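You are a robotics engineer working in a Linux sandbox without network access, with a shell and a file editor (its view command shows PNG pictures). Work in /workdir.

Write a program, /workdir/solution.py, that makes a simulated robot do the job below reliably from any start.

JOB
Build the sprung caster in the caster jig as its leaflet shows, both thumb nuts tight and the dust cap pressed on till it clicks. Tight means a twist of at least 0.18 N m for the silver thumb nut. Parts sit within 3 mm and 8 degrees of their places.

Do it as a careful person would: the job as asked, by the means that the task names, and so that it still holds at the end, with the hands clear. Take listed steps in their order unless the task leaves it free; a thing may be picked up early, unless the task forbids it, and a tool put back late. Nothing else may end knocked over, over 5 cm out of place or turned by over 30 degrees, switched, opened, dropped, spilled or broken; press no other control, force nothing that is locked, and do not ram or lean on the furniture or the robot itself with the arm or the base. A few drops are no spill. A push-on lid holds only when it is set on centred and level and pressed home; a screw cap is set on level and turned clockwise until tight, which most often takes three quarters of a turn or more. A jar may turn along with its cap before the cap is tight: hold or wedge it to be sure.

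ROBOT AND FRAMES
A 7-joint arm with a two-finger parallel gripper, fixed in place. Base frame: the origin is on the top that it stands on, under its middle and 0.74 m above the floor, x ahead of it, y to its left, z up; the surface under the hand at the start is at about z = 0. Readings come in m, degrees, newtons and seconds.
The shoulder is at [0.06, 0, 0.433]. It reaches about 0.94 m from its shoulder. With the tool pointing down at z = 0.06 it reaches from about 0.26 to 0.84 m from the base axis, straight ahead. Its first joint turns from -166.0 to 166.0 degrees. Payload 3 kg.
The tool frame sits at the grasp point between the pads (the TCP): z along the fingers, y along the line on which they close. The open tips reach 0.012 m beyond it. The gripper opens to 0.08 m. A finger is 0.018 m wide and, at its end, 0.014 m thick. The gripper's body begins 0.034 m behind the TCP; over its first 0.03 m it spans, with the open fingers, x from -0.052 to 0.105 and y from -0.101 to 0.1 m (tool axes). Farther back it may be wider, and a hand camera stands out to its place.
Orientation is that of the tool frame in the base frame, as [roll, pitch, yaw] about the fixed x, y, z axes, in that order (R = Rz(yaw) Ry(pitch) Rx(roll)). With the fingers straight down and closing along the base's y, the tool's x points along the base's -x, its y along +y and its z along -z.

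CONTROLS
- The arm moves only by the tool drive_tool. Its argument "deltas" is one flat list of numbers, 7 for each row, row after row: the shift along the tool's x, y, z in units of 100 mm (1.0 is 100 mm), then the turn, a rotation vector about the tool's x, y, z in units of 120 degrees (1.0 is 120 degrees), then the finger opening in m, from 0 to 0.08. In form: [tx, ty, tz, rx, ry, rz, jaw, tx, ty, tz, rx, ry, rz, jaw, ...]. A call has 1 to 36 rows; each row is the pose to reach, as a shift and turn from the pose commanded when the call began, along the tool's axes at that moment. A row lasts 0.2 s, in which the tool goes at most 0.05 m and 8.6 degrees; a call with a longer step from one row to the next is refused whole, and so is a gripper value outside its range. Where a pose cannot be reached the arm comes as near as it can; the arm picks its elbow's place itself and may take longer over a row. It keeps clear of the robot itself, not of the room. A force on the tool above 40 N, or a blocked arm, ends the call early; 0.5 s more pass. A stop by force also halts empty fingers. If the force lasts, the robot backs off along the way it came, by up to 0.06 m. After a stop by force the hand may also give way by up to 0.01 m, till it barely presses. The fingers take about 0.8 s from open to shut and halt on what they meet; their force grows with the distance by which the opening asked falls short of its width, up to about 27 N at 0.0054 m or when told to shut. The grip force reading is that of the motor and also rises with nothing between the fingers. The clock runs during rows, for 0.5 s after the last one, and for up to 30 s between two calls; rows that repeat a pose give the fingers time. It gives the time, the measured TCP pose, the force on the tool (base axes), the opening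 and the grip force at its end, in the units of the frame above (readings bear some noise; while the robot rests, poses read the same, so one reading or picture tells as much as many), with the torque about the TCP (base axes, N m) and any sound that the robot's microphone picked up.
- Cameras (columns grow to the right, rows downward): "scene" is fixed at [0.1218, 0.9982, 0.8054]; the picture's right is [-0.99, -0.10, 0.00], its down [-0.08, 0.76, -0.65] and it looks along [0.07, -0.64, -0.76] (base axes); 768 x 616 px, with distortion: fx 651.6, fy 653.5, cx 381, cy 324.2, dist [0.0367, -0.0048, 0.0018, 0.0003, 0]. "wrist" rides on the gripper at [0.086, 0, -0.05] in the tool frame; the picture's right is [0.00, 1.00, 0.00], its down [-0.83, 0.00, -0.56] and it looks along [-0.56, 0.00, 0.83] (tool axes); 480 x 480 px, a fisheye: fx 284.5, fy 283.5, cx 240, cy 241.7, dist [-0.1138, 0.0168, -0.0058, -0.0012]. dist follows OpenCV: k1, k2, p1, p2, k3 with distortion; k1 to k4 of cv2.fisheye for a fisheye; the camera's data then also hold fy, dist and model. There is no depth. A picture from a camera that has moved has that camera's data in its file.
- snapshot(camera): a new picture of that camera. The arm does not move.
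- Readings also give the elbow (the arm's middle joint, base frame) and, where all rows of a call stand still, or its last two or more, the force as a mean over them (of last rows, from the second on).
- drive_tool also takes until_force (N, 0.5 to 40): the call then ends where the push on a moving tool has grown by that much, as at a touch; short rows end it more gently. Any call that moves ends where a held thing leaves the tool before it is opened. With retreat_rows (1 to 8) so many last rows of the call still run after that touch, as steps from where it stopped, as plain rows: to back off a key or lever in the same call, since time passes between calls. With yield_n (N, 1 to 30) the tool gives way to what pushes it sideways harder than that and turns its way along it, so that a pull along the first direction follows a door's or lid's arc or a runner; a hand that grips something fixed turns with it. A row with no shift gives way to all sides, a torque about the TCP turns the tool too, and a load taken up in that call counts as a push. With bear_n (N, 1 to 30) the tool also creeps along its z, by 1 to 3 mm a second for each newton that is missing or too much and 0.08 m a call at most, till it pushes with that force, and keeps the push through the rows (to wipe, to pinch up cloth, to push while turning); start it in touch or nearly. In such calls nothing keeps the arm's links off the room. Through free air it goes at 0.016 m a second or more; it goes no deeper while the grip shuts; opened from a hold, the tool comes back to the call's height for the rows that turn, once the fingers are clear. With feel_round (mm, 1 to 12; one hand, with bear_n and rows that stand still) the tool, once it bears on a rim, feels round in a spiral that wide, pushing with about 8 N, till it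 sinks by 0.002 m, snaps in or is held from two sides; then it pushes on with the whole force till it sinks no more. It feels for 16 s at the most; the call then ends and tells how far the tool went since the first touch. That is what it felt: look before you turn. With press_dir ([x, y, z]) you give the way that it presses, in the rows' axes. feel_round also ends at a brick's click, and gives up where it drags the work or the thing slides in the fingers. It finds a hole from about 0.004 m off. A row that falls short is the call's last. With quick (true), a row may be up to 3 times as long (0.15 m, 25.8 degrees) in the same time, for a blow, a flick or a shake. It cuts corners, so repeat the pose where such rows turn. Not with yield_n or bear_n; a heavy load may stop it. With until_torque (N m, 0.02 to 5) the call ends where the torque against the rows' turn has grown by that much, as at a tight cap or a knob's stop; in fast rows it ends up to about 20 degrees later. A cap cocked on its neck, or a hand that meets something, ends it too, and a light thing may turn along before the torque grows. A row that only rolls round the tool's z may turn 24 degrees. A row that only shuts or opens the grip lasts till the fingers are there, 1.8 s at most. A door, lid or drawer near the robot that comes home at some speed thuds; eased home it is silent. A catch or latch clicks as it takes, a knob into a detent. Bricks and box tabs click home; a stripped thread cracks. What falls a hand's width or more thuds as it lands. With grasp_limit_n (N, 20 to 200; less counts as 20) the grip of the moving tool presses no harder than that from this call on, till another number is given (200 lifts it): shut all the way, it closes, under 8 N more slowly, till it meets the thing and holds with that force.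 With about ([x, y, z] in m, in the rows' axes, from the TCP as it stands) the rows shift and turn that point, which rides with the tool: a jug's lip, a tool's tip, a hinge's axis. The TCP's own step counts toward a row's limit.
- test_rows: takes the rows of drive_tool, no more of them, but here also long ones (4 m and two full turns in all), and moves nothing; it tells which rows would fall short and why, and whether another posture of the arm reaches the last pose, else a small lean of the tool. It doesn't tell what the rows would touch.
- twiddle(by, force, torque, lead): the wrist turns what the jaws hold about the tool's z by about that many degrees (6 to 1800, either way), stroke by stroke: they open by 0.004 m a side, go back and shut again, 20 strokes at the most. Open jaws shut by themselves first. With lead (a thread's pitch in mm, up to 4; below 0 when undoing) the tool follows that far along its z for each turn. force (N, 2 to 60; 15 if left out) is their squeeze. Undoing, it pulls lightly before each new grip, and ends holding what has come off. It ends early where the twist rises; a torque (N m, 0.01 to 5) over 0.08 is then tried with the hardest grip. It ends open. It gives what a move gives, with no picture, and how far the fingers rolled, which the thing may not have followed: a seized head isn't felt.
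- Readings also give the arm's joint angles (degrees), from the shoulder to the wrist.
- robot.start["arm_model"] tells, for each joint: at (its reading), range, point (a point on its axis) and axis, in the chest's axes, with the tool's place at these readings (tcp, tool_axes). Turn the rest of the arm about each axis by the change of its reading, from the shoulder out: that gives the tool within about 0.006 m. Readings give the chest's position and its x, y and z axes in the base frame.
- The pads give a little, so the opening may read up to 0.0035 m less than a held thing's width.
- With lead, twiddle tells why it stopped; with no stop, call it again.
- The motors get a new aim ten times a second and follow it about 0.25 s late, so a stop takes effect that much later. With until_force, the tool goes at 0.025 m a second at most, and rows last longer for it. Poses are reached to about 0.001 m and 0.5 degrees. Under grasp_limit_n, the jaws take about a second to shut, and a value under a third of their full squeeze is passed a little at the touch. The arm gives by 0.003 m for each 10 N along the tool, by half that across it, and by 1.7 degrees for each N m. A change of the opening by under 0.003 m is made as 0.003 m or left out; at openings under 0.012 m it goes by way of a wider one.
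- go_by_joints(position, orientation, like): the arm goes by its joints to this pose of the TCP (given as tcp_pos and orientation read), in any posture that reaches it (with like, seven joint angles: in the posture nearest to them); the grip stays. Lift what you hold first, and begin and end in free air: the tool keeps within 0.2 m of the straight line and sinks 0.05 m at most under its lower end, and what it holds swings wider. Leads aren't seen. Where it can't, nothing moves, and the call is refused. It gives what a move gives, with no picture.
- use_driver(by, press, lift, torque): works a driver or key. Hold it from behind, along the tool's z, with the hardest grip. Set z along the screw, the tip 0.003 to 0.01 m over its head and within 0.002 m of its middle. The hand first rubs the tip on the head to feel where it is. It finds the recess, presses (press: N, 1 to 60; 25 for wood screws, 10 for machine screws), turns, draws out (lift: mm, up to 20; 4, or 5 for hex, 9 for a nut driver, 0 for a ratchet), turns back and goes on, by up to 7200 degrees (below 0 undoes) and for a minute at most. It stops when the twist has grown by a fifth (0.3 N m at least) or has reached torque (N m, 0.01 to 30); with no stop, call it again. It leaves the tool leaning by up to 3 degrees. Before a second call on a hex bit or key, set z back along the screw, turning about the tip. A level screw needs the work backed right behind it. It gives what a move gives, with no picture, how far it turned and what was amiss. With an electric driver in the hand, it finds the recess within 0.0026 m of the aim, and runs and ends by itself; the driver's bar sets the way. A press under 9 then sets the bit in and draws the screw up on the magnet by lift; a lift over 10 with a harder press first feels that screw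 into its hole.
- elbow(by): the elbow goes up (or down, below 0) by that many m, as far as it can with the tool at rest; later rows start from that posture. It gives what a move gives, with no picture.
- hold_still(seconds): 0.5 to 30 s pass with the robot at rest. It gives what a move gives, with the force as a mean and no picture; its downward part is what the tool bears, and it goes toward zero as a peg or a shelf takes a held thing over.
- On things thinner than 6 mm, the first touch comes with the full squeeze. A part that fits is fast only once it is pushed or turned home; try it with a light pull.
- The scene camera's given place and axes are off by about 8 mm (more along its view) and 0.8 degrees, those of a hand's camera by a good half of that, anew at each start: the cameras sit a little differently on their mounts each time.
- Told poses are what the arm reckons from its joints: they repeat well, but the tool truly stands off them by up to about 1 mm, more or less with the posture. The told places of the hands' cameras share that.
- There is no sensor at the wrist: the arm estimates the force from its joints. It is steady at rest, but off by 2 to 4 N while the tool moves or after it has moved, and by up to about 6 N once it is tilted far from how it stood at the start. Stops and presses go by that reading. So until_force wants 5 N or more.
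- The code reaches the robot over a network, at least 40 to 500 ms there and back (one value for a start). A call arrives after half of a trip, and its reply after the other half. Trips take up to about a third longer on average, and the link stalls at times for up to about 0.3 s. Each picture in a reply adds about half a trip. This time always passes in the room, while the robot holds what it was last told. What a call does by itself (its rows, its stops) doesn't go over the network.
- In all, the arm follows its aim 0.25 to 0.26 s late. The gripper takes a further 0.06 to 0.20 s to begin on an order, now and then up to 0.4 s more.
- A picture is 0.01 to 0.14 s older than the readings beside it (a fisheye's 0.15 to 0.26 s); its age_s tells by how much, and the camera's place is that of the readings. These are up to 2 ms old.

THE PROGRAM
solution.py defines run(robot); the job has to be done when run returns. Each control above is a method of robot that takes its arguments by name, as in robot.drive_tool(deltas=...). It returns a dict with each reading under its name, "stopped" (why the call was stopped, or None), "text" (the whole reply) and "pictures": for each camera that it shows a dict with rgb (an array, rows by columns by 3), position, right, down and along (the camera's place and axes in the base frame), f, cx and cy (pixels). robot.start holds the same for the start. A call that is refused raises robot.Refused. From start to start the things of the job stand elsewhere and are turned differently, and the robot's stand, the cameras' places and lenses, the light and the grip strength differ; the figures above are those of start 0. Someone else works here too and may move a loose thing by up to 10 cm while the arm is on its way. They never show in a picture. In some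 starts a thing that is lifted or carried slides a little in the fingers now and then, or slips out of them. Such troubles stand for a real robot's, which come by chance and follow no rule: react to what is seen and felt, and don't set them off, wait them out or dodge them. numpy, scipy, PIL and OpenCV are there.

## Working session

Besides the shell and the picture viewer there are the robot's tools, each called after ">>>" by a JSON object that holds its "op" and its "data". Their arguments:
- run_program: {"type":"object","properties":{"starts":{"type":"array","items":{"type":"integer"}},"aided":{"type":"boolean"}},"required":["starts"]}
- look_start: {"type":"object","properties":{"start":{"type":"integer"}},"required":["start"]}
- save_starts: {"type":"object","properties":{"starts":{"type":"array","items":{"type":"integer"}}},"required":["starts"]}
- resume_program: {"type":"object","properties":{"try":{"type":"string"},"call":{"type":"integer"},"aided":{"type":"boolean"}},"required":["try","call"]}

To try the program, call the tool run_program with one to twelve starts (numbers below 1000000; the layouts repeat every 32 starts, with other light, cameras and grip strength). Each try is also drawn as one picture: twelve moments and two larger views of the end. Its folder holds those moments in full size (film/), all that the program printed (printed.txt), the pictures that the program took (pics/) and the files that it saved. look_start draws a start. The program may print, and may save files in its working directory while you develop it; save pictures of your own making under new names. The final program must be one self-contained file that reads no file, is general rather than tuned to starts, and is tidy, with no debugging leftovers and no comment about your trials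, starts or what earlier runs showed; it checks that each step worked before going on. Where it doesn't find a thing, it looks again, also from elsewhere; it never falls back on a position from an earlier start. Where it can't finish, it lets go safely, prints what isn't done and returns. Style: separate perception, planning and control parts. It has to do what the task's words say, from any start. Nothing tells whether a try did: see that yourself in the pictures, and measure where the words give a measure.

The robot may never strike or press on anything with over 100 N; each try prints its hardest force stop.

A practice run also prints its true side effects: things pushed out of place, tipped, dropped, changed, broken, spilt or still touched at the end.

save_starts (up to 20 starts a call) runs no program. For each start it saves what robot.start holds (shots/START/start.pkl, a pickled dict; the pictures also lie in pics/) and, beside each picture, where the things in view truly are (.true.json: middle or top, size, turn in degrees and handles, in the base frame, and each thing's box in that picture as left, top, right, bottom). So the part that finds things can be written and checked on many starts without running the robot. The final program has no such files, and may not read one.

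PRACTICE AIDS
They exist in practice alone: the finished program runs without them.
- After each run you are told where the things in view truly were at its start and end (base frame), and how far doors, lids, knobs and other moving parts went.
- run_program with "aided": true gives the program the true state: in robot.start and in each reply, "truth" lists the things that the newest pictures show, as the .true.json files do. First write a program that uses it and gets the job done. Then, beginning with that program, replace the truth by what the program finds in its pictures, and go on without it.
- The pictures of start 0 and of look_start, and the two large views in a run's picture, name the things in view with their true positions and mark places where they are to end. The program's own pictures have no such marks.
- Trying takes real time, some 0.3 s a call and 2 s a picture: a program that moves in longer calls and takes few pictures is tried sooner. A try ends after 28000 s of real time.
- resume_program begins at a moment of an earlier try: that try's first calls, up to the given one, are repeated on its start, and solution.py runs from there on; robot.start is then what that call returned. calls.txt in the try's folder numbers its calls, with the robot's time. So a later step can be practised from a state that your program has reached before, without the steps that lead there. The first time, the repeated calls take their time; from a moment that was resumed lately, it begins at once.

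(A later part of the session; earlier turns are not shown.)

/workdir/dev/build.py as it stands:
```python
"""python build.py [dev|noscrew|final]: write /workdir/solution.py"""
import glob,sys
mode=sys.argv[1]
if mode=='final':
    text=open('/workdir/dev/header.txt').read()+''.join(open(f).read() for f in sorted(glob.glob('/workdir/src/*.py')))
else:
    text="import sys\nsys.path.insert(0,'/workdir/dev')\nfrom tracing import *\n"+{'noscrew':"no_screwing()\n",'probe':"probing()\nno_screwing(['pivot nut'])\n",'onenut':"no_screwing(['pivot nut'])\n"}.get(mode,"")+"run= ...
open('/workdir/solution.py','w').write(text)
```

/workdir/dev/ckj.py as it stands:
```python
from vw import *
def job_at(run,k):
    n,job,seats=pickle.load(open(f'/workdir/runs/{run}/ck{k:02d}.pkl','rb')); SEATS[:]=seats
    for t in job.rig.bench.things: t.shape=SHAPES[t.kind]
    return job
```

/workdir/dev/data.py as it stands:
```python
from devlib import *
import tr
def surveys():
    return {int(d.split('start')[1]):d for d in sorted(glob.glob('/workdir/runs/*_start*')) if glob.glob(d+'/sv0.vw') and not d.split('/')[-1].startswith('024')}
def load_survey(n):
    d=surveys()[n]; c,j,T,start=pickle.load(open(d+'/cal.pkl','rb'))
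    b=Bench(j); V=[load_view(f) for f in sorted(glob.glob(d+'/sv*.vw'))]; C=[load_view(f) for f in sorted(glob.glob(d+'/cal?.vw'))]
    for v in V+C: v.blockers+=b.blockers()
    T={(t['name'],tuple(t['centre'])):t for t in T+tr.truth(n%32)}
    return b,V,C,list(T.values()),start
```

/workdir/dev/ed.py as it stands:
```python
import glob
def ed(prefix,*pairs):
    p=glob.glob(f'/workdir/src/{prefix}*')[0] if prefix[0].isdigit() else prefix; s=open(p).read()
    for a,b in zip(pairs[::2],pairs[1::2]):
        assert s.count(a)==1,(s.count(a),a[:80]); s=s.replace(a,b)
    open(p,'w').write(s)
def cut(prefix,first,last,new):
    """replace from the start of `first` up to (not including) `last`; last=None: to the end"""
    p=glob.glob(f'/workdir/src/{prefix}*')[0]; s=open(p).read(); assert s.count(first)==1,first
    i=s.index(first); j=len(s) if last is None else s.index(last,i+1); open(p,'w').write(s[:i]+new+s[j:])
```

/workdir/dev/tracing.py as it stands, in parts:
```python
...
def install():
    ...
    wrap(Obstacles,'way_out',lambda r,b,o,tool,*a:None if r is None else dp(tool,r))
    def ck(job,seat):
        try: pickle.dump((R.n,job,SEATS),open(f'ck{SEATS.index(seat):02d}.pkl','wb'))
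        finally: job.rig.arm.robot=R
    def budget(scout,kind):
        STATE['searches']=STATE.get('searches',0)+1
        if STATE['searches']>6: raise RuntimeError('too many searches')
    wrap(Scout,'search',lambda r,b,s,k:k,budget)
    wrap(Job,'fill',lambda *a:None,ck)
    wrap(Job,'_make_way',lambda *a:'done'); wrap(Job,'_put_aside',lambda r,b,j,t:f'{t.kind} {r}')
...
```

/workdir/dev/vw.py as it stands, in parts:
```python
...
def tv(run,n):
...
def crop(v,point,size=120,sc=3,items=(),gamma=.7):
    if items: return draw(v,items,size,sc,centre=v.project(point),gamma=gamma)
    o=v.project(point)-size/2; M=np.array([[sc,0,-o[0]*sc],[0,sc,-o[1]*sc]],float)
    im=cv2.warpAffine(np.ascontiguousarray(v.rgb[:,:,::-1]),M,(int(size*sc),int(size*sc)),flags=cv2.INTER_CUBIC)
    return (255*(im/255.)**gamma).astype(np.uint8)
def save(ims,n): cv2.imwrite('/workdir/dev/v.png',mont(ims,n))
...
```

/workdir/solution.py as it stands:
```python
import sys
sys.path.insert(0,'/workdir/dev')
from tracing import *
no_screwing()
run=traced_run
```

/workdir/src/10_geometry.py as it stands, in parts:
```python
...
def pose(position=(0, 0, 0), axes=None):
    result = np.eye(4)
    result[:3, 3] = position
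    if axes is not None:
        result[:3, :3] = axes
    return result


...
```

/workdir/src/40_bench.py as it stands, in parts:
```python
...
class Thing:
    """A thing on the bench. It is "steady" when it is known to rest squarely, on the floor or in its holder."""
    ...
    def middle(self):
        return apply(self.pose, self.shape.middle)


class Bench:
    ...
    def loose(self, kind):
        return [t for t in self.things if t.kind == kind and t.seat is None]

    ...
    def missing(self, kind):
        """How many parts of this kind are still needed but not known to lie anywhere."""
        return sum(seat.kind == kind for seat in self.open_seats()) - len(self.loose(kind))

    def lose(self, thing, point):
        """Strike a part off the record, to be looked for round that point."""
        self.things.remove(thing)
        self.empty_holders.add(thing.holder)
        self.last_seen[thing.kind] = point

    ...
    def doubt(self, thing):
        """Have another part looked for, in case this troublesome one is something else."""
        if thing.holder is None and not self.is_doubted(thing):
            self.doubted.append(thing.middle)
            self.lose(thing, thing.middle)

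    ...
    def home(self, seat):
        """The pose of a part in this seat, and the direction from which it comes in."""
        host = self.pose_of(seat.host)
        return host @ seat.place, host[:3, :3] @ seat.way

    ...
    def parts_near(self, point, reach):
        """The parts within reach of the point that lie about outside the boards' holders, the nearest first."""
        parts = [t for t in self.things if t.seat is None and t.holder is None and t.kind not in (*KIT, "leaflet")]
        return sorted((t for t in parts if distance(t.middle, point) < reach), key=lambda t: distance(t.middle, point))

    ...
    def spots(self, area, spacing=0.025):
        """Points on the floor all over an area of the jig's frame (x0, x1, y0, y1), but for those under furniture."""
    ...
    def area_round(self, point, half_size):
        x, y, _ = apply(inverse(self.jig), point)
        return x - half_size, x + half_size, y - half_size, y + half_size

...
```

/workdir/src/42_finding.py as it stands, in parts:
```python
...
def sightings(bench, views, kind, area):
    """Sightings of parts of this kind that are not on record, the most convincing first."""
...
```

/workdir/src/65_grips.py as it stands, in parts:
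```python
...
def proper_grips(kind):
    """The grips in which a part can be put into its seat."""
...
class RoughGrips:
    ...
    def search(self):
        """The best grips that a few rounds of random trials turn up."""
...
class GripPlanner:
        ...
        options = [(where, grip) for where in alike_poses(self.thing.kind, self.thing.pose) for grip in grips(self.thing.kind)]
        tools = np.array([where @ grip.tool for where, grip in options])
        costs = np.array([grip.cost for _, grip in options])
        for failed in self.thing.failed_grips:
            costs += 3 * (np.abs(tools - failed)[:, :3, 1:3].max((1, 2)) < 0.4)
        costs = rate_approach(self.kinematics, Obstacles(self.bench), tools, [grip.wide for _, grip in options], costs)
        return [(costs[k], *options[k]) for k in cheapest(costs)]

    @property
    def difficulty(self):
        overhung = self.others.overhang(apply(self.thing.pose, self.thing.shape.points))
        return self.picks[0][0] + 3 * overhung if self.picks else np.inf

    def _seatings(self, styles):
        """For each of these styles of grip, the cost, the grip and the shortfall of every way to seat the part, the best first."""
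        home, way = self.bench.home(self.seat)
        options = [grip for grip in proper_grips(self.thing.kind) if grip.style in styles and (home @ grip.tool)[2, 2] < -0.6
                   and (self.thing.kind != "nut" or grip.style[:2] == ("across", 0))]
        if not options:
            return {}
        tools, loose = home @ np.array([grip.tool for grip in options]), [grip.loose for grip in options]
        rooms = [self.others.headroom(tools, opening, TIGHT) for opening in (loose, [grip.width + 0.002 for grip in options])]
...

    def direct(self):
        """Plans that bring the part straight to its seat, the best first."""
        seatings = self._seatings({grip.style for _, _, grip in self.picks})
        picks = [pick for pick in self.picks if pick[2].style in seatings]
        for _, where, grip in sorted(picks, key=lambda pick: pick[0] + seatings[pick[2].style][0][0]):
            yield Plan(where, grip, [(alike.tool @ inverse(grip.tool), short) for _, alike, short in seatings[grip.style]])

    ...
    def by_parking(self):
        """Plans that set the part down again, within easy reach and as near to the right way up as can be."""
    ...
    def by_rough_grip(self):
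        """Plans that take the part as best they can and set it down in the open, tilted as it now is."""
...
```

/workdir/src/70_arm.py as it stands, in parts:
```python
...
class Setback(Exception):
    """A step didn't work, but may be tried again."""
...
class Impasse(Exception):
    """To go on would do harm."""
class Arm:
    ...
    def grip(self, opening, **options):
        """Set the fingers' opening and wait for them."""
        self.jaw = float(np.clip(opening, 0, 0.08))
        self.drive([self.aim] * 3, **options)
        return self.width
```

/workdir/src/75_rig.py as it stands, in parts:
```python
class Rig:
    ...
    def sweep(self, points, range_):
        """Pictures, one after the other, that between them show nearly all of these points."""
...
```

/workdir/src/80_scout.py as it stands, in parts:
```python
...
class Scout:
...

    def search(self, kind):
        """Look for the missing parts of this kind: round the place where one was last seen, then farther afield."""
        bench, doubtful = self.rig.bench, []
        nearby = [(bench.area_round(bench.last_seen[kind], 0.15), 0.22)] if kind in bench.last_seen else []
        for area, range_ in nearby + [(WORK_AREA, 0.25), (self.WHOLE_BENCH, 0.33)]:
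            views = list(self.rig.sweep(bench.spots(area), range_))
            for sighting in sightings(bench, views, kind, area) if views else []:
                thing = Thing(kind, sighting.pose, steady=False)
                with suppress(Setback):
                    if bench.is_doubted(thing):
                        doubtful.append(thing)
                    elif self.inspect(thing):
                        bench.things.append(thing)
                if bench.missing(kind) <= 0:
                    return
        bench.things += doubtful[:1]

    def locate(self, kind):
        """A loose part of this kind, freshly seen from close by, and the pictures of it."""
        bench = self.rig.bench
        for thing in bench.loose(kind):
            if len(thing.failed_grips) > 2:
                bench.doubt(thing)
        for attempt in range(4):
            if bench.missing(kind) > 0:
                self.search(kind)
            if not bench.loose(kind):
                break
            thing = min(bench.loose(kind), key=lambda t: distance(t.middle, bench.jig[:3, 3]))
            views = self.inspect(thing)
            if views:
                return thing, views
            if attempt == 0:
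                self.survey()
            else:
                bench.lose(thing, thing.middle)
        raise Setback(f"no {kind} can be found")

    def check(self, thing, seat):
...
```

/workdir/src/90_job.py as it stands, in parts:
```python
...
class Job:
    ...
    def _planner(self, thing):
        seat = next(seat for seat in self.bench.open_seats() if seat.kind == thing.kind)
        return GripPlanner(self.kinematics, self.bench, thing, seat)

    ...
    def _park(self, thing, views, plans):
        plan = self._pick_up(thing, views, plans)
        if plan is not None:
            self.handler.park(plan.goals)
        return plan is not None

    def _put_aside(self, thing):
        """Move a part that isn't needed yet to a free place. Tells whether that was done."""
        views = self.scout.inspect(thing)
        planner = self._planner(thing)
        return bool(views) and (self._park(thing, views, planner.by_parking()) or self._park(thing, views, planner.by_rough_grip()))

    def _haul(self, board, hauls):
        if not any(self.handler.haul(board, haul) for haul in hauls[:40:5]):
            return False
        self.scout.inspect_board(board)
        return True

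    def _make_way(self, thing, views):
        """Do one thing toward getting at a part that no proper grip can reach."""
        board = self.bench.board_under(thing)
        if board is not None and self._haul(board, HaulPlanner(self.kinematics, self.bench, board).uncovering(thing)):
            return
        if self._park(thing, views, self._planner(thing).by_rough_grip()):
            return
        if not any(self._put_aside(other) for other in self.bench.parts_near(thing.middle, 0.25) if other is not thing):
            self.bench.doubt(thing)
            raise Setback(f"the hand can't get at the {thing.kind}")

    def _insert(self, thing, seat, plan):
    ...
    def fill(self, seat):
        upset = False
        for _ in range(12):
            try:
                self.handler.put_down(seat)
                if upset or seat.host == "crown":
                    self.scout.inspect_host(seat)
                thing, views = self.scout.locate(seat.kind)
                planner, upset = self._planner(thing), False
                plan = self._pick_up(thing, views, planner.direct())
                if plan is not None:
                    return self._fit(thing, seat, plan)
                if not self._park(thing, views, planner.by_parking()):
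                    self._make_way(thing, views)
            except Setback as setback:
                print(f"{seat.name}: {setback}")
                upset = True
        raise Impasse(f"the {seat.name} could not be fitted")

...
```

```bash
cd /workdir/dev; python - <<'E'
from ed import *
ed('65',"""    def direct(self):
""","""    @property
    def seat_is_blocked(self):
        return not self._seatings({grip.style for grip in proper_grips(self.thing.kind)})

    def direct(self):
""")
ed('90',"""                if not self._park(thing, views, planner.by_parking()):
                    self._make_way(thing, views)
""","""                if planner.seat_is_blocked:
                    self._clear_round(self.bench.home(seat)[0][:3, 3], thing)
                elif not self._park(thing, views, planner.by_parking()):
                    self._make_way(thing, views)
""","""        if self._park(thing, views, self._planner(thing).by_rough_grip()):
            return
        if not any(self._put_aside(other) for other in self.bench.parts_near(thing.middle, 0.25) if other is not thing):
            self.bench.doubt(thing)
            raise Setback(f"the hand can't get at the {thing.kind}")
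""","""        if not self._park(thing, views, self._planner(thing).by_rough_grip()):
            self._clear_round(thing.middle, thing)
""","""    def _haul(self, board, hauls):
""","""    def _clear_round(self, point, wanted):
        \"\"\"Move away one of the parts that lie near the point, to make room for handling the wanted one.\"\"\"
        if not any(self._put_aside(other) for other in self.bench.parts_near(point, 0.25) if other is not wanted):
            self.bench.doubt(wanted)
            raise Setback(f"the hand has no room to handle the {wanted.kind}")

    def _haul(self, board, hauls):
""")
ed('80',"""    def search(self, kind):
        \"\"\"Look for the missing parts of this kind: round the place where one was last seen, then farther afield.\"\"\"
        bench, doubtful = self.rig.bench, []
        nearby = [(bench.area_round(bench.last_seen[kind], 0.15), 0.22)] if kind in bench.last_seen else []
        for area, range_ in nearby + [(WORK_AREA, 0.25), (self.WHOLE_BENCH, 0.33)]:
            views = list(self.rig.sweep(bench.spots(area), range_))
""","""    def search(self, kind, zoom=1.0):
        \"\"\"Look for the missing parts of this kind: round the place where one was last seen, then farther afield.\"\"\"
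        bench, doubtful = self.rig.bench, []
        nearby = [(bench.area_round(bench.last_seen[kind], 0.15), 0.22)] if kind in bench.last_seen else []
        for area, range_ in nearby + [(WORK_AREA, 0.25), (self.WHOLE_BENCH, 0.33)]:
            views = list(self.rig.sweep(bench.spots(area), range_ / zoom))
""","""        for attempt in range(4):
            if bench.missing(kind) > 0:
                self.search(kind)
            if not bench.loose(kind):
                break
""","""        for attempt in range(4):
            if bench.missing(kind) > 0:
                self.search(kind)
            if not bench.loose(kind):
                self.search(kind, zoom=1.2)
            if not bench.loose(kind):
                raise Impasse(f"no {kind} can be found")
""","""        raise Setback(f"no {kind} can be found")
""","""        raise Setback(f"no {kind} shows clearly")
""")
ed('/workdir/dev/tracing.py',"def budget(scout,kind):","def budget(scout,kind,**z):","lambda r,b,s,k:k,budget","lambda r,b,s,k,**z:k,budget")
E
cat > t_a.py <<'E'
from ckj import *
run='045_start256'; job=job_at(run,13); b=job.bench
cap=b.loose('cap')[0]; b.lose(cap,cap.middle)
import re
ns=[int(f[-7:-4]) for f in sorted(glob.glob(f'../runs/{run}/v*.pkl')) if 484<int(f[-7:-4])<=493]; vs=[tv(run,n) for n in ns]; print(ns)
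area=b.area_round(vs[0].meta['jig'][:3,3],.2)
S=sightings(b,vs,'cap',area); print([(s.merit,s.middle.round(3),s.pose[:3,2].round(2)) for s in S])
th=Thing('cap',S[0].pose); b.things.append(th); P=job._planner(th); print(len(P.picks),P.seat_is_blocked,[ (p.grip.style) for p in islice(P.direct(),2)],[ (p.grip.style) for p in islice(P.by_parking(),2)],len(list(islice(P.by_rough_grip(),2))))
save([crop(v,th.middle,160,2.5,[(th.shape,th.pose)]) for v in vs],3)
E
python t_a.py; (python t_plan.py 8 9 12 16 17 19 & python t_plan.py 1 3 20 25 27 29 31; wait) 2>&1 | cut -c1-260
```

```text
[487, 490, 493]
[(np.float64(0.712151782706066), array([0.289, 0.275, 0.009]), array([ 0.,  0., -1.]))]
0 False [] [] 2
1 wheel:(-30,5)across c3.4; plain leg:(0,10.6)w52 c3.7; axle nut:park((0,11)-6,t0)(0,5)across c0.6; pivot nut:2srough(lean39 purchase8.5 skew6)(0,9)across c4.6 10s
8 studded leg:(20,0)w8 c6.2; crown:park((-20,5)w30,t0)(0,5)w30 c0.7; plain leg:(-30,8)w49 c3.0; dust cap:4srough(lean23 purchase8.5 skew0)(-90,3)across c0.7 15s
3 axle nut:5srough(lean40 purchase6.0 skew4)(0,5)across c0.6; pivot nut:park((70,11)6,t20)(0,5)across c0.6 12s
9 pivot nut:2srough(lean5 purchase6.0 skew0)(0,5)across c0.6; barrel:park((90,3)endways,t90)(80,3)across c1.8; dust cap:park((-90,6)endways,t90)(90,3)across c1.1 9s
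20 studded leg:(0,0)w8 c6.0; barrel:(80,3)across c3.6; dust cap:park((-90,3)endways,t90)(90,3)across c1.1 8s
12 dust cap:park((-110,3)across,t90)(-90,3)across c0.6 8s
16 early nut park((0,11)6,t0); plain leg:park((10,10.6)w38,t0)(0,10.6)w49 c1.2 6s
25 studded leg:(0,0)w8 c5.6; axle nut:park((-10,5)across,t0)(0,5)across c0.6 10s
17 studded leg:(-10,0)w34 c4.6; crown:park((30,5)w30,t0)(0,5)w30 c0.6; plain leg:haul(w12 [69. 77.] n7 off69/22)2s (0,10.6)w45 c3.4; axle nut:3srough(lean41 purchase4.5 skew3)(0,5)across c0.6; back haul(w12 [-69. -70.] n7 off4/2)1s 12s
27 crown:park((0,0)w30,t0)(0,5)w30 c0.6; plain leg:haul(w12 [108.  86.] n10 off89/30)3s (0,10.6)w49 c1.8; back haul(w12 [-102.  -74.] n9 off10/2)2s 12s
29 studded leg:(0,0)w8 c5.1; axle nut:park((-20,11)-6,t0)(0,5)across c0.6; pivot nut:park((-10,5)across,t0)(0,5)across c0.6 6s
31 axle nut:park((-20,7)across,t0)(0,5)across c0.6; dust cap:park((-90,3)endways,t90)(90,3)across c1.1 6s
19 bumper:7srough(lean26 purchase8.5 skew8)(0,2)across c0.6 13s
```

View /workdir/dev/v.png

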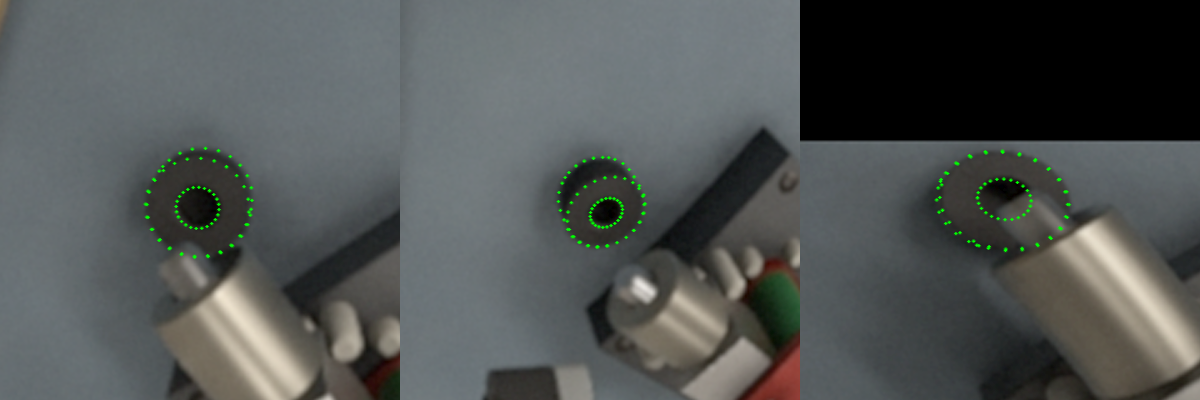

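```bash
cd /workdir/dev; python build.py noscrew
```

```text
(no output)
```

>>> {"op": "run_program", "data": {"starts": [296,297,300,304,305,307,308,313,315,317,318,319], "aided": true}}

```text
start 296: the program ran to its end; ended at 673 s after 472 calls; force stops 0; side effects: none; picture: runs/046_start296/film.png
truly, at the start (base frame, m): studded fork leg middle [0.161, 0.29, 0.032], turned 63.0 degrees; plain fork leg middle [0.884, 0.135, 0.021], turned 12.0 degrees; gold axle spacer middle [0.284, 0.19, 0.022], turned 13.0 degrees; blue-sealed bearing middle [0.269, 0.259, 0.022], turned 13.0 degrees; gold axle spacer middle [0.338, 0.202, 0.022], turned 13.0 degrees; blue-sealed bearing middle [0.323, 0.27, 0.022], turned 13.0 degrees; black crush tube middle [0.44, 0.143, 0.023], turned 13.0 degrees; yellow urethane wheel middle [0.587, 0.328, 0.015], turned 80.0 degrees; green bumper middle [0.696, 0.39, 0.02], turned -64.0 degrees; fork crown middle [0.867, 0.202, 0.03], turned -146.0 degrees; stem barrel middle [0.801, 0.264, 0.026], turned -2.0 degrees; silver thumb nut middle [0.624, 0.4, 0.008], turned -148.0 degrees; silver thumb nut middle [0.703, 0.256, 0.008], turned 124.0 degrees; black dust cap middle [0.859, 0.277, 0.026], turned -162.0 degrees
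truly, at the end (base frame, m): studded fork leg middle [0.555, 0.231, 0.06], turned 0.0 degrees; plain fork leg middle [0.556, 0.231, 0.077], turned 0.0 degrees; yellow urethane wheel middle [0.523, 0.225, 0.054], turned 6.0 degrees; green bumper middle [0.591, 0.216, 0.054], turned -33.0 degrees; fork crown middle [0.622, 0.243, 0.054], turned 2.0 degrees; stem barrel middle [0.646, 0.243, 0.054], turned -79.0 degrees; silver thumb nut middle [0.585, 0.243, 0.096], turned -163.0 degrees; silver thumb nut middle [0.523, 0.225, 0.096], turned 125.0 degrees; black dust cap middle [0.674, 0.243, 0.054], turned 83.0 degrees; narrow caster kitting board middle [0.87, 0.202, 0.012], turned 12.0 degrees; caster leaflet middle [0.61, 0.568, 0.133], turned 0.0 degrees; wide caster kitting board middle [0.362, 0.208, 0.012], turned 13.0 degrees
The caster is built.
real 1504s cpu 95s

start 297: the program ran to its end; ended at 702 s after 494 calls; force stops 0; side effects: none; picture: runs/046_start297/film.png
truly, at the start (base frame, m): studded fork leg middle [0.498, -0.279, 0.032], turned -138.0 degrees; plain fork leg middle [0.18, -0.248, 0.021], turned -177.0 degrees; gold axle spacer middle [0.721, -0.173, 0.022], turned -175.0 degrees; blue-sealed bearing middle [0.727, -0.242, 0.022], turned -175.0 degrees; gold axle spacer middle [0.666, -0.177, 0.022], turned -175.0 degrees; blue-sealed bearing middle [0.672, -0.247, 0.022], turned -175.0 degrees; black crush tube middle [0.572, -0.105, 0.023], turned -175.0 degrees; yellow urethane wheel middle [0.384, -0.045, 0.015], turned -5.0 degrees; green bumper middle [0.829, -0.155, 0.02], turned -23.0 degrees; fork crown middle [0.187, -0.317, 0.03], turned 23.0 degrees; stem barrel middle [0.242, -0.389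, 0.026], turned 166.0 degrees; silver thumb nut middle [0.401, -0.332, 0.008], turned 153.0 degrees; silver thumb nut middle [0.025, -0.309, 0.008], turned -123.0 degrees; black dust cap middle [0.183, -0.392, 0.026], turned 30.0 degrees
truly, at the end (base frame, m): studded fork leg middle [0.445, -0.181, 0.06], turned -180.0 degrees; plain fork leg middle [0.444, -0.181, 0.077], turned -180.0 degrees; yellow urethane wheel middle [0.476, -0.175, 0.054], turned -21.0 degrees; green bumper middle [0.408, -0.166, 0.054], turned 54.0 degrees; fork crown middle [0.378, -0.193, 0.054], turned -179.0 degrees; stem barrel middle [0.354, -0.193, 0.054], turned 114.0 degrees; silver thumb nut middle [0.477, -0.175, 0.096], turned 169.0 degrees; silver thumb nut middle [0.415, -0.193, 0.096], turned -26.0 degrees; black dust cap middle [0.327, -0.192, 0.054], turned -91.0 degrees; narrow caster kitting board middle [0.184, -0.317, 0.012], turned -177.0 degrees; wide caster kitting board middle [0.641, -0.178, 0.012], turned -175.0 degrees; caster leaflet middle [0.405, -0.565, 0.133], turned 178.0 degrees
The caster is built.
real 1518s cpu 101s

start 300: the program ran to its end; ended at 855 s after 582 calls; force stops 0; side effects: none; picture: runs/046_start300/film.png
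truly, at the start (base frame, m): studded fork leg middle [0.578, 0.08, 0.032], turned -3.0 degrees; plain fork leg middle [0.782, 0.301, 0.021], turned 16.0 degrees; gold axle spacer middle [0.255, 0.245, 0.022], turned 0.0 degrees; blue-sealed bearing middle [0.255, 0.315, 0.022], turned 0.0 degrees; gold axle spacer middle [0.31, 0.245, 0.022], turned 0.0 degrees; blue-sealed bearing middle [0.31, 0.315, 0.022], turned 0.0 degrees; black crush tube middle [0.397, 0.165, 0.023], turned 0.0 degrees; yellow urethane wheel middle [0.324, 0.023, 0.015], turned 88.0 degrees; green bumper middle [0.304, 0.211, 0.03], turned -2.0 degrees; fork crown middle [0.76, 0.367, 0.03], turned -142.0 degrees; stem barrel middle [0.691, 0.425, 0.026], turned 1.0 degrees; silver thumb nut middle [0.194, 0.294, 0.008], turned -13.0 degrees; silver thumb nut middle [0.673, 0.138, 0.008], turned 82.0 degrees; black dust cap middle [0.747, 0.441, 0.026], turned -158.0 degrees; wide caster kitting board middle [0.335, 0.245, 0.012], turned 0.0 degrees
truly, at the end (base frame, m): studded fork leg middle [0.555, 0.231, 0.06], turned 0.0 degrees; plain fork leg middle [0.556, 0.231, 0.077], turned 1.0 degrees; yellow urethane wheel middle [0.523, 0.224, 0.054], turned 110.0 degrees; green bumper middle [0.592, 0.216, 0.054], turned 30.0 degrees; fork crown middle [0.622, 0.243, 0.054], turned 0.0 degrees; stem barrel middle [0.646, 0.243, 0.054], turned -71.0 degrees; silver thumb nut middle [0.585, 0.243, 0.096], turned -59.0 degrees; silver thumb nut middle [0.523, 0.225, 0.096], turned 53.0 degrees; black dust cap middle [0.674, 0.243, 0.054], turned -83.0 degrees; narrow caster kitting board middle [0.763, 0.368, 0.012], turned 16.0 degrees; wide caster kitting board middle [0.335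, 0.245, 0.012], turned 0.0 degrees; caster leaflet middle [0.579, 0.62, 0.133], turned 0.0 degrees
The caster is built.
real 1800s cpu 125s

start 304: the program ran to its end; ended at 851 s after 497 calls; force stops 0; side effects: none; picture: runs/046_start304/film.png
truly, at the start (base frame, m): studded fork leg middle [0.494, 0.294, 0.032], turned 41.0 degrees; plain fork leg middle [0.231, 0.004, 0.021], turned -136.0 degrees; gold axle spacer middle [0.754, 0.318, 0.022], turned -139.0 degrees; blue-sealed bearing middle [0.801, 0.265, 0.022], turned -139.0 degrees; gold axle spacer middle [0.713, 0.281, 0.022], turned -139.0 degrees; blue-sealed bearing middle [0.759, 0.229, 0.022], turned -139.0 degrees; black crush tube middle [0.595, 0.284, 0.023], turned -139.0 degrees; yellow urethane wheel middle [0.59, 0.064, 0.015], turned 15.0 degrees; green bumper middle [0.656, 0.363, 0.03], turned -126.0 degrees; fork crown middle [0.281, -0.044, 0.03], turned 66.0 degrees; stem barrel middle [0.37, -0.062, 0.026], turned -150.0 degrees; silver thumb nut middle [0.694, 0.433, 0.008], turned -125.0 degrees; silver thumb nut middle [0.474, 0.026, 0.008], turned 160.0 degrees; black dust cap middle [0.328, -0.103, 0.026], turned 50.0 degrees
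truly, at the end (base frame, m): studded fork leg middle [0.513, 0.116, 0.06], turned -135.0 degrees; plain fork leg middle [0.513, 0.116, 0.077], turned -135.0 degrees; yellow urethane wheel middle [0.531, 0.142, 0.054], turned 90.0 degrees; green bumper middle [0.477, 0.101, 0.054], turned 133.0 degrees; fork crown middle [0.475, 0.06, 0.054], turned -138.0 degrees; stem barrel middle [0.458, 0.042, 0.054], turned 147.0 degrees; silver thumb nut middle [0.5, 0.086, 0.096], turned -172.0 degrees; silver thumb nut middle [0.531, 0.143, 0.096], turned 167.0 degrees; black dust cap middle [0.439, 0.022, 0.054], turned 139.0 degrees; caster leaflet middle [0.642, -0.159, 0.133], turned -137.0 degrees; narrow caster kitting board middle [0.281, -0.048, 0.012], turned -136.0 degrees; wide caster kitting board middle [0.694, 0.265, 0.012], turned -139.0 degrees
The caster is built.
real 1660s cpu 96s

start 305: the program ran to its end; ended at 939 s after 560 calls; force stops 1, the hardest at 40 N; side effects: none; picture: runs/046_start305/film.png
truly, at the start (base frame, m): studded fork leg middle [0.161, 0.763, 0.042], turned -81.0 degrees; plain fork leg middle [0.212, 0.091, 0.021], turned -81.0 degrees; gold axle spacer middle [0.247, 0.726, 0.022], turned -92.0 degrees; blue-sealed bearing middle [0.317, 0.724, 0.022], turned -92.0 degrees; gold axle spacer middle [0.245, 0.671, 0.022], turned -92.0 degrees; blue-sealed bearing middle [0.315, 0.669, 0.022], turned -92.0 degrees; black crush tube middle [0.162, 0.587, 0.023], turned -92.0 degrees; yellow urethane wheel middle [0.115, 0.324, 0.015], turned 154.0 degrees; green bumper middle [0.166, 0.437, 0.02], turned 161.0 degrees; fork crown middle [0.279, 0.105, 0.03], turned 121.0 degrees; stem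 barrel middle [0.346, 0.167, 0.026], turned -96.0 degrees; silver thumb nut middle [0.403, 0.758, 0.008], turned 102.0 degrees; silver thumb nut middle [0.433, 0.365, 0.008], turned -60.0 degrees; black dust cap middle [0.355, 0.109, 0.026], turned 105.0 degrees; narrow caster kitting board middle [0.28, 0.102, 0.012], turned -81.0 degrees; caster leaflet middle [0.635, 0.305, 0.133], turned -96.0 degrees
truly, at the end (base frame, m): studded fork leg middle [0.281, 0.394, 0.06], turned -90.0 degrees; plain fork leg middle [0.281, 0.394, 0.077], turned -91.0 degrees; yellow urethane wheel middle [0.275, 0.426, 0.054], turned 110.0 degrees; green bumper middle [0.265, 0.358, 0.054], turned 40.0 degrees; fork crown middle [0.292, 0.328, 0.054], turned -89.0 degrees; stem barrel middle [0.292, 0.304, 0.054], turned -177.0 degrees; silver thumb nut middle [0.293, 0.364, 0.096], turned -19.0 degrees; silver thumb nut middle [0.275, 0.426, 0.096], turned -44.0 degrees; black dust cap middle [0.292, 0.276, 0.054], turned -178.0 degrees; narrow caster kitting board middle [0.275, 0.092, 0.012], turned -80.0 degrees; caster leaflet middle [0.635, 0.305, 0.133], turned -96.0 degrees; wide caster kitting board middle [0.245, 0.646, 0.012], turned -92.0 degrees
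pivot nut: the arm stopped on its way: stopped in row 25: the force on the tool passed its limit at 40 N (the readings are from after the stop); the commanded pose is now the measured one
The caster is built.
real 1803s cpu 145s

start 307: the program ran to its end; ended at 764 s after 472 calls; force stops 0; side effects: none; picture: runs/046_start307/film.png
truly, at the start (base frame, m): studded fork leg middle [0.122, 0.607, 0.032], turned 119.0 degrees; plain fork leg middle [0.282, 0.172, 0.021], turned -79.0 degrees; gold axle spacer middle [0.295, 0.695, 0.022], turned -90.0 degrees; blue-sealed bearing middle [0.365, 0.695, 0.022], turned -90.0 degrees; gold axle spacer middle [0.295, 0.64, 0.022], turned -90.0 degrees; blue-sealed bearing middle [0.365, 0.64, 0.022], turned -90.0 degrees; black crush tube middle [0.215, 0.553, 0.023], turned -90.0 degrees; yellow urethane wheel middle [0.428, 0.368, 0.015], turned 99.0 degrees; green bumper middle [0.409, 0.754, 0.02], turned -91.0 degrees; fork crown middle [0.349, 0.188, 0.03], turned 123.0 degrees; stem barrel middle [0.413, 0.252, 0.026], turned -94.0 degrees; silver thumb nut middle [0.199, 0.367, 0.008], turned 152.0 degrees; silver thumb nut middle [0.374, -0.004, 0.008], turned 12.0 degrees; black dust cap middle [0.424, 0.194, 0.026], turned 107.0 degrees; caster leaflet middle [0.657, 0.412, 0.133], turned -88.0 degrees; narrow caster kitting board middle [0.35, 0.185, 0.012], turned -79.0 degrees
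truly, at the end (base frame, m): studded fork leg middle [0.281, 0.395, 0.06], turned -90.0 degrees; plain fork leg middle [0.281, 0.394, 0.077], turned -90.0 degrees; yellow urethane wheel middle [0.275, 0.427, 0.054], turned 112.0 degrees; green bumper middle [0.265, 0.358, 0.054], turned 91.0 degrees; fork crown middle [0.293, 0.328, 0.054], turned -89.0 degrees; stem barrel middle [0.293, 0.304, 0.054], turned -4.0 degrees; silver thumb nut middle [0.275, 0.427, 0.096], turned -124.0 degrees; silver thumb nut middle [0.293, 0.364, 0.096], turned 87.0 degrees; black dust cap middle [0.293, 0.276, 0.054], turned -10.0 degrees; narrow caster kitting board middle [0.35, 0.185, 0.012], turned -79.0 degrees; wide caster kitting board middle [0.296, 0.615, 0.012], turned -90.0 degrees; caster leaflet middle [0.657, 0.412, 0.133], turned -88.0 degrees
The caster is built.
real 1597s cpu 92s

start 308: the program ran to its end; ended at 771 s after 455 calls; force stops 0; side effects: none; picture: runs/046_start308/film.png
truly, at the start (base frame, m): studded fork leg middle [0.658, 0.366, 0.038], turned -86.0 degrees; plain fork leg middle [0.278, -0.083, 0.021], turned -153.0 degrees; gold axle spacer middle [0.693, 0.258, 0.022], turned -138.0 degrees; blue-sealed bearing middle [0.739, 0.206, 0.022], turned -138.0 degrees; gold axle spacer middle [0.651, 0.222, 0.022], turned -138.0 degrees; blue-sealed bearing middle [0.698, 0.169, 0.022], turned -138.0 degrees; black crush tube middle [0.533, 0.224, 0.023], turned -138.0 degrees; yellow urethane wheel middle [0.554, -0.111, 0.015], turned 98.0 degrees; green bumper middle [0.558, 0.006, 0.02], turned 56.0 degrees; fork crown middle [0.312, -0.143, 0.03], turned 48.0 degrees; stem barrel middle [0.391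, -0.187, 0.026], turned -168.0 degrees; silver thumb nut middle [0.496, 0.269, 0.008], turned 131.0 degrees; silver thumb nut middle [0.338, 0.045, 0.008], turned 128.0 degrees; black dust cap middle [0.338, -0.214, 0.026], turned 33.0 degrees; wide caster kitting board middle [0.633, 0.205, 0.012], turned -138.0 degrees; narrow caster kitting board middle [0.309, -0.144, 0.012], turned -153.0 degrees
truly, at the end (base frame, m): studded fork leg middle [0.478, 0.08, 0.06], turned -135.0 degrees; plain fork leg middle [0.477, 0.08, 0.077], turned -135.0 degrees; yellow urethane wheel middle [0.496, 0.107, 0.054], turned 125.0 degrees; green bumper middle [0.442, 0.066, 0.054], turned 54.0 degrees; fork crown middle [0.439, 0.025, 0.054], turned -134.0 degrees; stem barrel middle [0.422, 0.008, 0.054], turned -48.0 degrees; silver thumb nut middle [0.465, 0.051, 0.096], turned 41.0 degrees; silver thumb nut middle [0.496, 0.107, 0.096], turned 158.0 degrees; black dust cap middle [0.402, -0.011, 0.054], turned -57.0 degrees; narrow caster kitting board middle [0.309, -0.144, 0.012], turned -153.0 degrees; wide caster kitting board middle [0.633, 0.205, 0.012], turned -138.0 degrees; caster leaflet middle [0.731, -0.179, 0.133], turned -131.0 degrees
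The caster is built.
real 1580s cpu 96s

start 313: the program ran to its end; ended at 1006 s after 554 calls; force stops 0; side effects: none; picture: runs/046_start313/film.png
truly, at the start (base frame, m): studded fork leg middle [0.637, 0.337, 0.049], turned 9.0 degrees; plain fork leg middle [0.268, -0.024, 0.021], turned -131.0 degrees; gold axle spacer middle [0.735, 0.318, 0.022], turned -135.0 degrees; blue-sealed bearing middle [0.785, 0.269, 0.022], turned -135.0 degrees; gold axle spacer middle [0.697, 0.279, 0.022], turned -135.0 degrees; blue-sealed bearing middle [0.746, 0.23, 0.022], turned -135.0 degrees; black crush tube middle [0.578, 0.274, 0.023], turned -135.0 degrees; yellow urethane wheel middle [0.351, 0.222, 0.015], turned -134.0 degrees; green bumper middle [0.42, 0.144, 0.02], turned -112.0 degrees; fork crown middle [0.322, -0.067, 0.03], turned 70.0 degrees; stem barrel middle [0.412, -0.079, 0.026], turned -146.0 degrees; silver thumb nut middle [0.727, 0.4, 0.008], turned 147.0 degrees; silver thumb nut middle [0.276, -0.228, 0.008], turned 56.0 degrees; black dust cap middle [0.373, -0.123, 0.026], turned 55.0 degrees; wide caster kitting board middle [0.679, 0.262, 0.012], turned -135.0 degrees; narrow caster kitting board middle [0.32, -0.069, 0.012], turned -131.0 degrees
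truly, at the end (base frame, m): studded fork leg middle [0.513, 0.116, 0.06], turned -135.0 degrees; plain fork leg middle [0.513, 0.116, 0.077], turned -135.0 degrees; gold axle spacer middle [0.532, 0.143, 0.07], turned -143.0 degrees; yellow urethane wheel middle [0.532, 0.142, 0.054], turned -148.0 degrees; green bumper middle [0.477, 0.101, 0.054], turned -125.0 degrees; fork crown middle [0.475, 0.06, 0.054], turned -131.0 degrees; stem barrel middle [0.458, 0.043, 0.054], turned -46.0 degrees; silver thumb nut middle [0.531, 0.143, 0.096], turned 141.0 degrees; silver thumb nut middle [0.501, 0.086, 0.096], turned 99.0 degrees; black dust cap middle [0.438, 0.023, 0.054], turned -46.0 degrees; narrow caster kitting board middle [0.32, -0.069, 0.012], turned -131.0 degrees; caster leaflet middle [0.717, -0.146, 0.133], turned -122.0 degrees; wide caster kitting board middle [0.679, 0.261, 0.012], turned -135.0 degrees
bumper: the bumper doesn't show in its seat
The caster is built.
real 1813s cpu 110s

start 315: the program ran to its end; ended at 750 s after 488 calls; force stops 0; side effects: none; picture: runs/046_start315/film.png
truly, at the start (base frame, m): studded fork leg middle [0.079, 0.743, 0.037], turned -26.0 degrees; plain fork leg middle [0.193, 0.11, 0.021], turned -100.0 degrees; gold axle spacer middle [0.24, 0.718, 0.022], turned -93.0 degrees; blue-sealed bearing middle [0.31, 0.714, 0.022], turned -93.0 degrees; gold axle spacer middle [0.237, 0.663, 0.022], turned -93.0 degrees; blue-sealed bearing middle [0.307, 0.659, 0.022], turned -93.0 degrees; black crush tube middle [0.153, 0.58, 0.023], turned -93.0 degrees; yellow urethane wheel middle [0.139, 0.366, 0.015], turned 171.0 degrees; green bumper middle [0.156, 0.463, 0.02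], turned -100.0 degrees; fork crown middle [0.262, 0.101, 0.03], turned 102.0 degrees; stem barrel middle [0.344, 0.139, 0.026], turned -114.0 degrees; silver thumb nut middle [0.47, 0.345, 0.008], turned -162.0 degrees; silver thumb nut middle [0.408, 0.335, 0.008], turned 136.0 degrees; black dust cap middle [0.334, 0.081, 0.026], turned 87.0 degrees
truly, at the end (base frame, m): studded fork leg middle [0.281, 0.395, 0.06], turned -90.0 degrees; plain fork leg middle [0.281, 0.394, 0.077], turned -90.0 degrees; yellow urethane wheel middle [0.275, 0.426, 0.054], turned 154.0 degrees; green bumper middle [0.266, 0.358, 0.054], turned 158.0 degrees; fork crown middle [0.294, 0.328, 0.054], turned -83.0 degrees; stem barrel middle [0.294, 0.304, 0.054], turned -179.0 degrees; silver thumb nut middle [0.294, 0.365, 0.096], turned -117.0 degrees; silver thumb nut middle [0.275, 0.427, 0.096], turned 178.0 degrees; black dust cap middle [0.294, 0.276, 0.054], turned -179.0 degrees; narrow caster kitting board middle [0.254, 0.089, 0.012], turned -99.0 degrees; caster leaflet middle [0.632, 0.318, 0.133], turned -90.0 degrees; wide caster kitting board middle [0.237, 0.638, 0.012], turned -93.0 degrees
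plain leg: the hand was held up: stopped in row 4: the arm was blocked (forearm on something outside); the commanded pose is now the measured one
The caster is built.
real 1634s cpu 107s

start 317: the program ran to its end; ended at 817 s after 481 calls; force stops 0; side effects: none; picture: runs/046_start317/film.png
truly, at the start (base frame, m): studded fork leg middle [0.279, 0.102, 0.032], turned -165.0 degrees; plain fork leg middle [0.672, -0.427, 0.021], turned -23.0 degrees; gold axle spacer middle [0.354, 0.064, 0.022], turned -45.0 degrees; blue-sealed bearing middle [0.403, 0.113, 0.022], turned -45.0 degrees; gold axle spacer middle [0.392, 0.025, 0.022], turned -45.0 degrees; blue-sealed bearing middle [0.442, 0.074, 0.022], turned -45.0 degrees; black crush tube middle [0.397, -0.093, 0.023], turned -45.0 degrees; yellow urethane wheel middle [0.684, -0.106, 0.015], turned 83.0 degrees; green bumper middle [0.437, -0.172, 0.02], turned 138.0 degrees; fork crown middle [0.696, -0.362, 0.03], turned 179.0 degrees; stem barrel middle [0.679, -0.273, 0.026], turned -37.0 degrees; silver thumb nut middle [0.451, -0.117, 0.01], turned 24.0 degrees; silver thumb nut middle [0.824, -0.179, 0.008], turned 75.0 degrees; black dust cap middle [0.733, -0.296, 0.026], turned 163.0 degrees; red ball grip middle [0.274, 0.264, 0.037], turned -45.0 degrees; black thumb nut middle [0.228, 0.313, 0.026], turned -45.0 degrees
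truly, at the end (base frame, m): studded fork leg middle [0.556, -0.159, 0.06], turned -45.0 degrees; plain fork leg middle [0.556, -0.159, 0.077], turned -45.0 degrees; yellow urethane wheel middle [0.529, -0.141, 0.054], turned 85.0 degrees; green bumper middle [0.571, -0.195, 0.054], turned -176.0 degrees; fork crown middle [0.611, -0.197, 0.054], turned -52.0 degrees; stem barrel middle [0.628, -0.215, 0.054], turned 44.0 degrees; silver thumb nut middle [0.529, -0.14, 0.096], turned 83.0 degrees; silver thumb nut middle [0.586, -0.171, 0.096], turned 66.0 degrees; black dust cap middle [0.647, -0.234, 0.054], turned 43.0 degrees; narrow caster kitting board middle [0.699, -0.363, 0.012], turned -23.0 degrees; wide caster kitting board middle [0.41, 0.007, 0.012], turned -45.0 degrees; caster leaflet middle [0.784, 0.095, 0.133], turned -40.0 degrees
The caster is built.
real 1678s cpu 98s

start 318: the program ran to its end; ended at 1113 s after 580 calls; force stops 0; side effects: none; picture: runs/046_start318/film.png
truly, at the start (base frame, m): studded fork leg middle [0.185, 0.765, 0.05], turned 72.0 degrees; plain fork leg middle [0.169, 0.206, 0.021], turned -94.0 degrees; gold axle spacer middle [0.257, 0.775, 0.022], turned -105.0 degrees; blue-sealed bearing middle [0.325, 0.757, 0.022], turned -105.0 degrees; gold axle spacer middle [0.243, 0.722, 0.022], turned -105.0 degrees; blue-sealed bearing middle [0.311, 0.704, 0.022], turned -105.0 degrees; black crush tube middle [0.144, 0.658, 0.023], turned -105.0 degrees; yellow urethane wheel middle [0.326, 0.638, 0.025], turned 162.0 degrees; green bumper middle [0.1, 0.443, 0.02], turned -121.0 degrees; fork crown middle [0.238, 0.205, 0.03], turned 108.0 degrees; stem barrel middle [0.316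, 0.251, 0.026], turned -108.0 degrees; silver thumb nut middle [0.311, 0.375, 0.008], turned -175.0 degrees; silver thumb nut middle [0.152, 0.327, 0.008], turned -44.0 degrees; black dust cap middle [0.312, 0.192, 0.026], turned 93.0 degrees; wide caster kitting board middle [0.237, 0.698, 0.012], turned -105.0 degrees; caster leaflet middle [0.538, 0.329, 0.133], turned -101.0 degrees
truly, at the end (base frame, m): studded fork leg middle [0.231, 0.445, 0.06], turned -90.0 degrees; plain fork leg middle [0.231, 0.445, 0.077], turned -90.0 degrees; yellow urethane wheel middle [0.225, 0.477, 0.054], turned 162.0 degrees; green bumper middle [0.217, 0.408, 0.054], turned -81.0 degrees; fork crown middle [0.244, 0.378, 0.054], turned -87.0 degrees; stem barrel middle [0.244, 0.354, 0.054], turned -179.0 degrees; silver thumb nut middle [0.244, 0.415, 0.096], turned 150.0 degrees; silver thumb nut middle [0.225, 0.477, 0.096], turned 0.0 degrees; black dust cap middle [0.244, 0.326, 0.054], turned -1.0 degrees; narrow caster kitting board middle [0.238, 0.202, 0.012], turned -94.0 degrees; caster leaflet middle [0.538, 0.329, 0.133], turned -101.0 degrees; wide caster kitting board middle [0.237, 0.698, 0.012], turned -105.0 degrees
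axle nut: the nut is not where it was
barrel: the barrel has slipped out of the fingers
The caster is built.
real 1967s cpu 130s

start 319: the program ran to its end; ended at 869 s after 618 calls; force stops 0; side effects: none; picture: runs/046_start319/film.png
truly, at the start (base frame, m): studded fork leg middle [0.476, 0.251, 0.032], turned 33.0 degrees; plain fork leg middle [0.257, -0.112, 0.021], turned -142.0 degrees; gold axle spacer middle [0.705, 0.28, 0.022], turned -131.0 degrees; blue-sealed bearing middle [0.758, 0.235, 0.022], turned -131.0 degrees; gold axle spacer middle [0.669, 0.239, 0.022], turned -131.0 degrees; blue-sealed bearing middle [0.722, 0.193, 0.022], turned -131.0 degrees; black crush tube middle [0.552, 0.225, 0.023], turned -131.0 degrees; yellow urethane wheel middle [0.358, 0.127, 0.015], turned 73.0 degrees; green bumper middle [0.5, -0.045, 0.02], turned 154.0 degrees; fork crown middle [0.301, -0.164, 0.03], turned 59.0 degrees; stem barrel middle [0.388, -0.192, 0.026], turned -157.0 degrees; silver thumb nut middle [0.806, 0.276, 0.008], turned 30.0 degrees; silver thumb nut middle [0.34, 0.036, 0.008], turned 73.0 degrees; black dust cap middle [0.341, -0.229, 0.026], turned 44.0 degrees; caster leaflet middle [0.686, -0.231, 0.133], turned -140.0 degrees; narrow caster kitting board middle [0.299, -0.166, 0.012], turned -142.0 degrees
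truly, at the end (base frame, m): studded fork leg middle [0.477, 0.081, 0.06], turned -136.0 degrees; plain fork leg middle [0.477, 0.08, 0.077], turned -136.0 degrees; yellow urethane wheel middle [0.496, 0.108, 0.054], turned 63.0 degrees; green bumper middle [0.441, 0.067, 0.054], turned 123.0 degrees; fork crown middle [0.439, 0.024, 0.054], turned -134.0 degrees; stem barrel middle [0.423, 0.007, 0.054], turned -44.0 degrees; silver thumb nut middle [0.464, 0.051, 0.096], turned 86.0 degrees; silver thumb nut middle [0.496, 0.107, 0.096], turned 88.0 degrees; black dust cap middle [0.404, -0.014, 0.054], turned -43.0 degrees; narrow caster kitting board middle [0.3, -0.16, 0.012], turned -143.0 degrees; caster leaflet middle [0.686, -0.231, 0.133], turned -140.0 degrees
wheel: the wheel has slipped out of the fingers
dust cap: the cap is not where it was
The caster is built.
real 1703s cpu 129s
```

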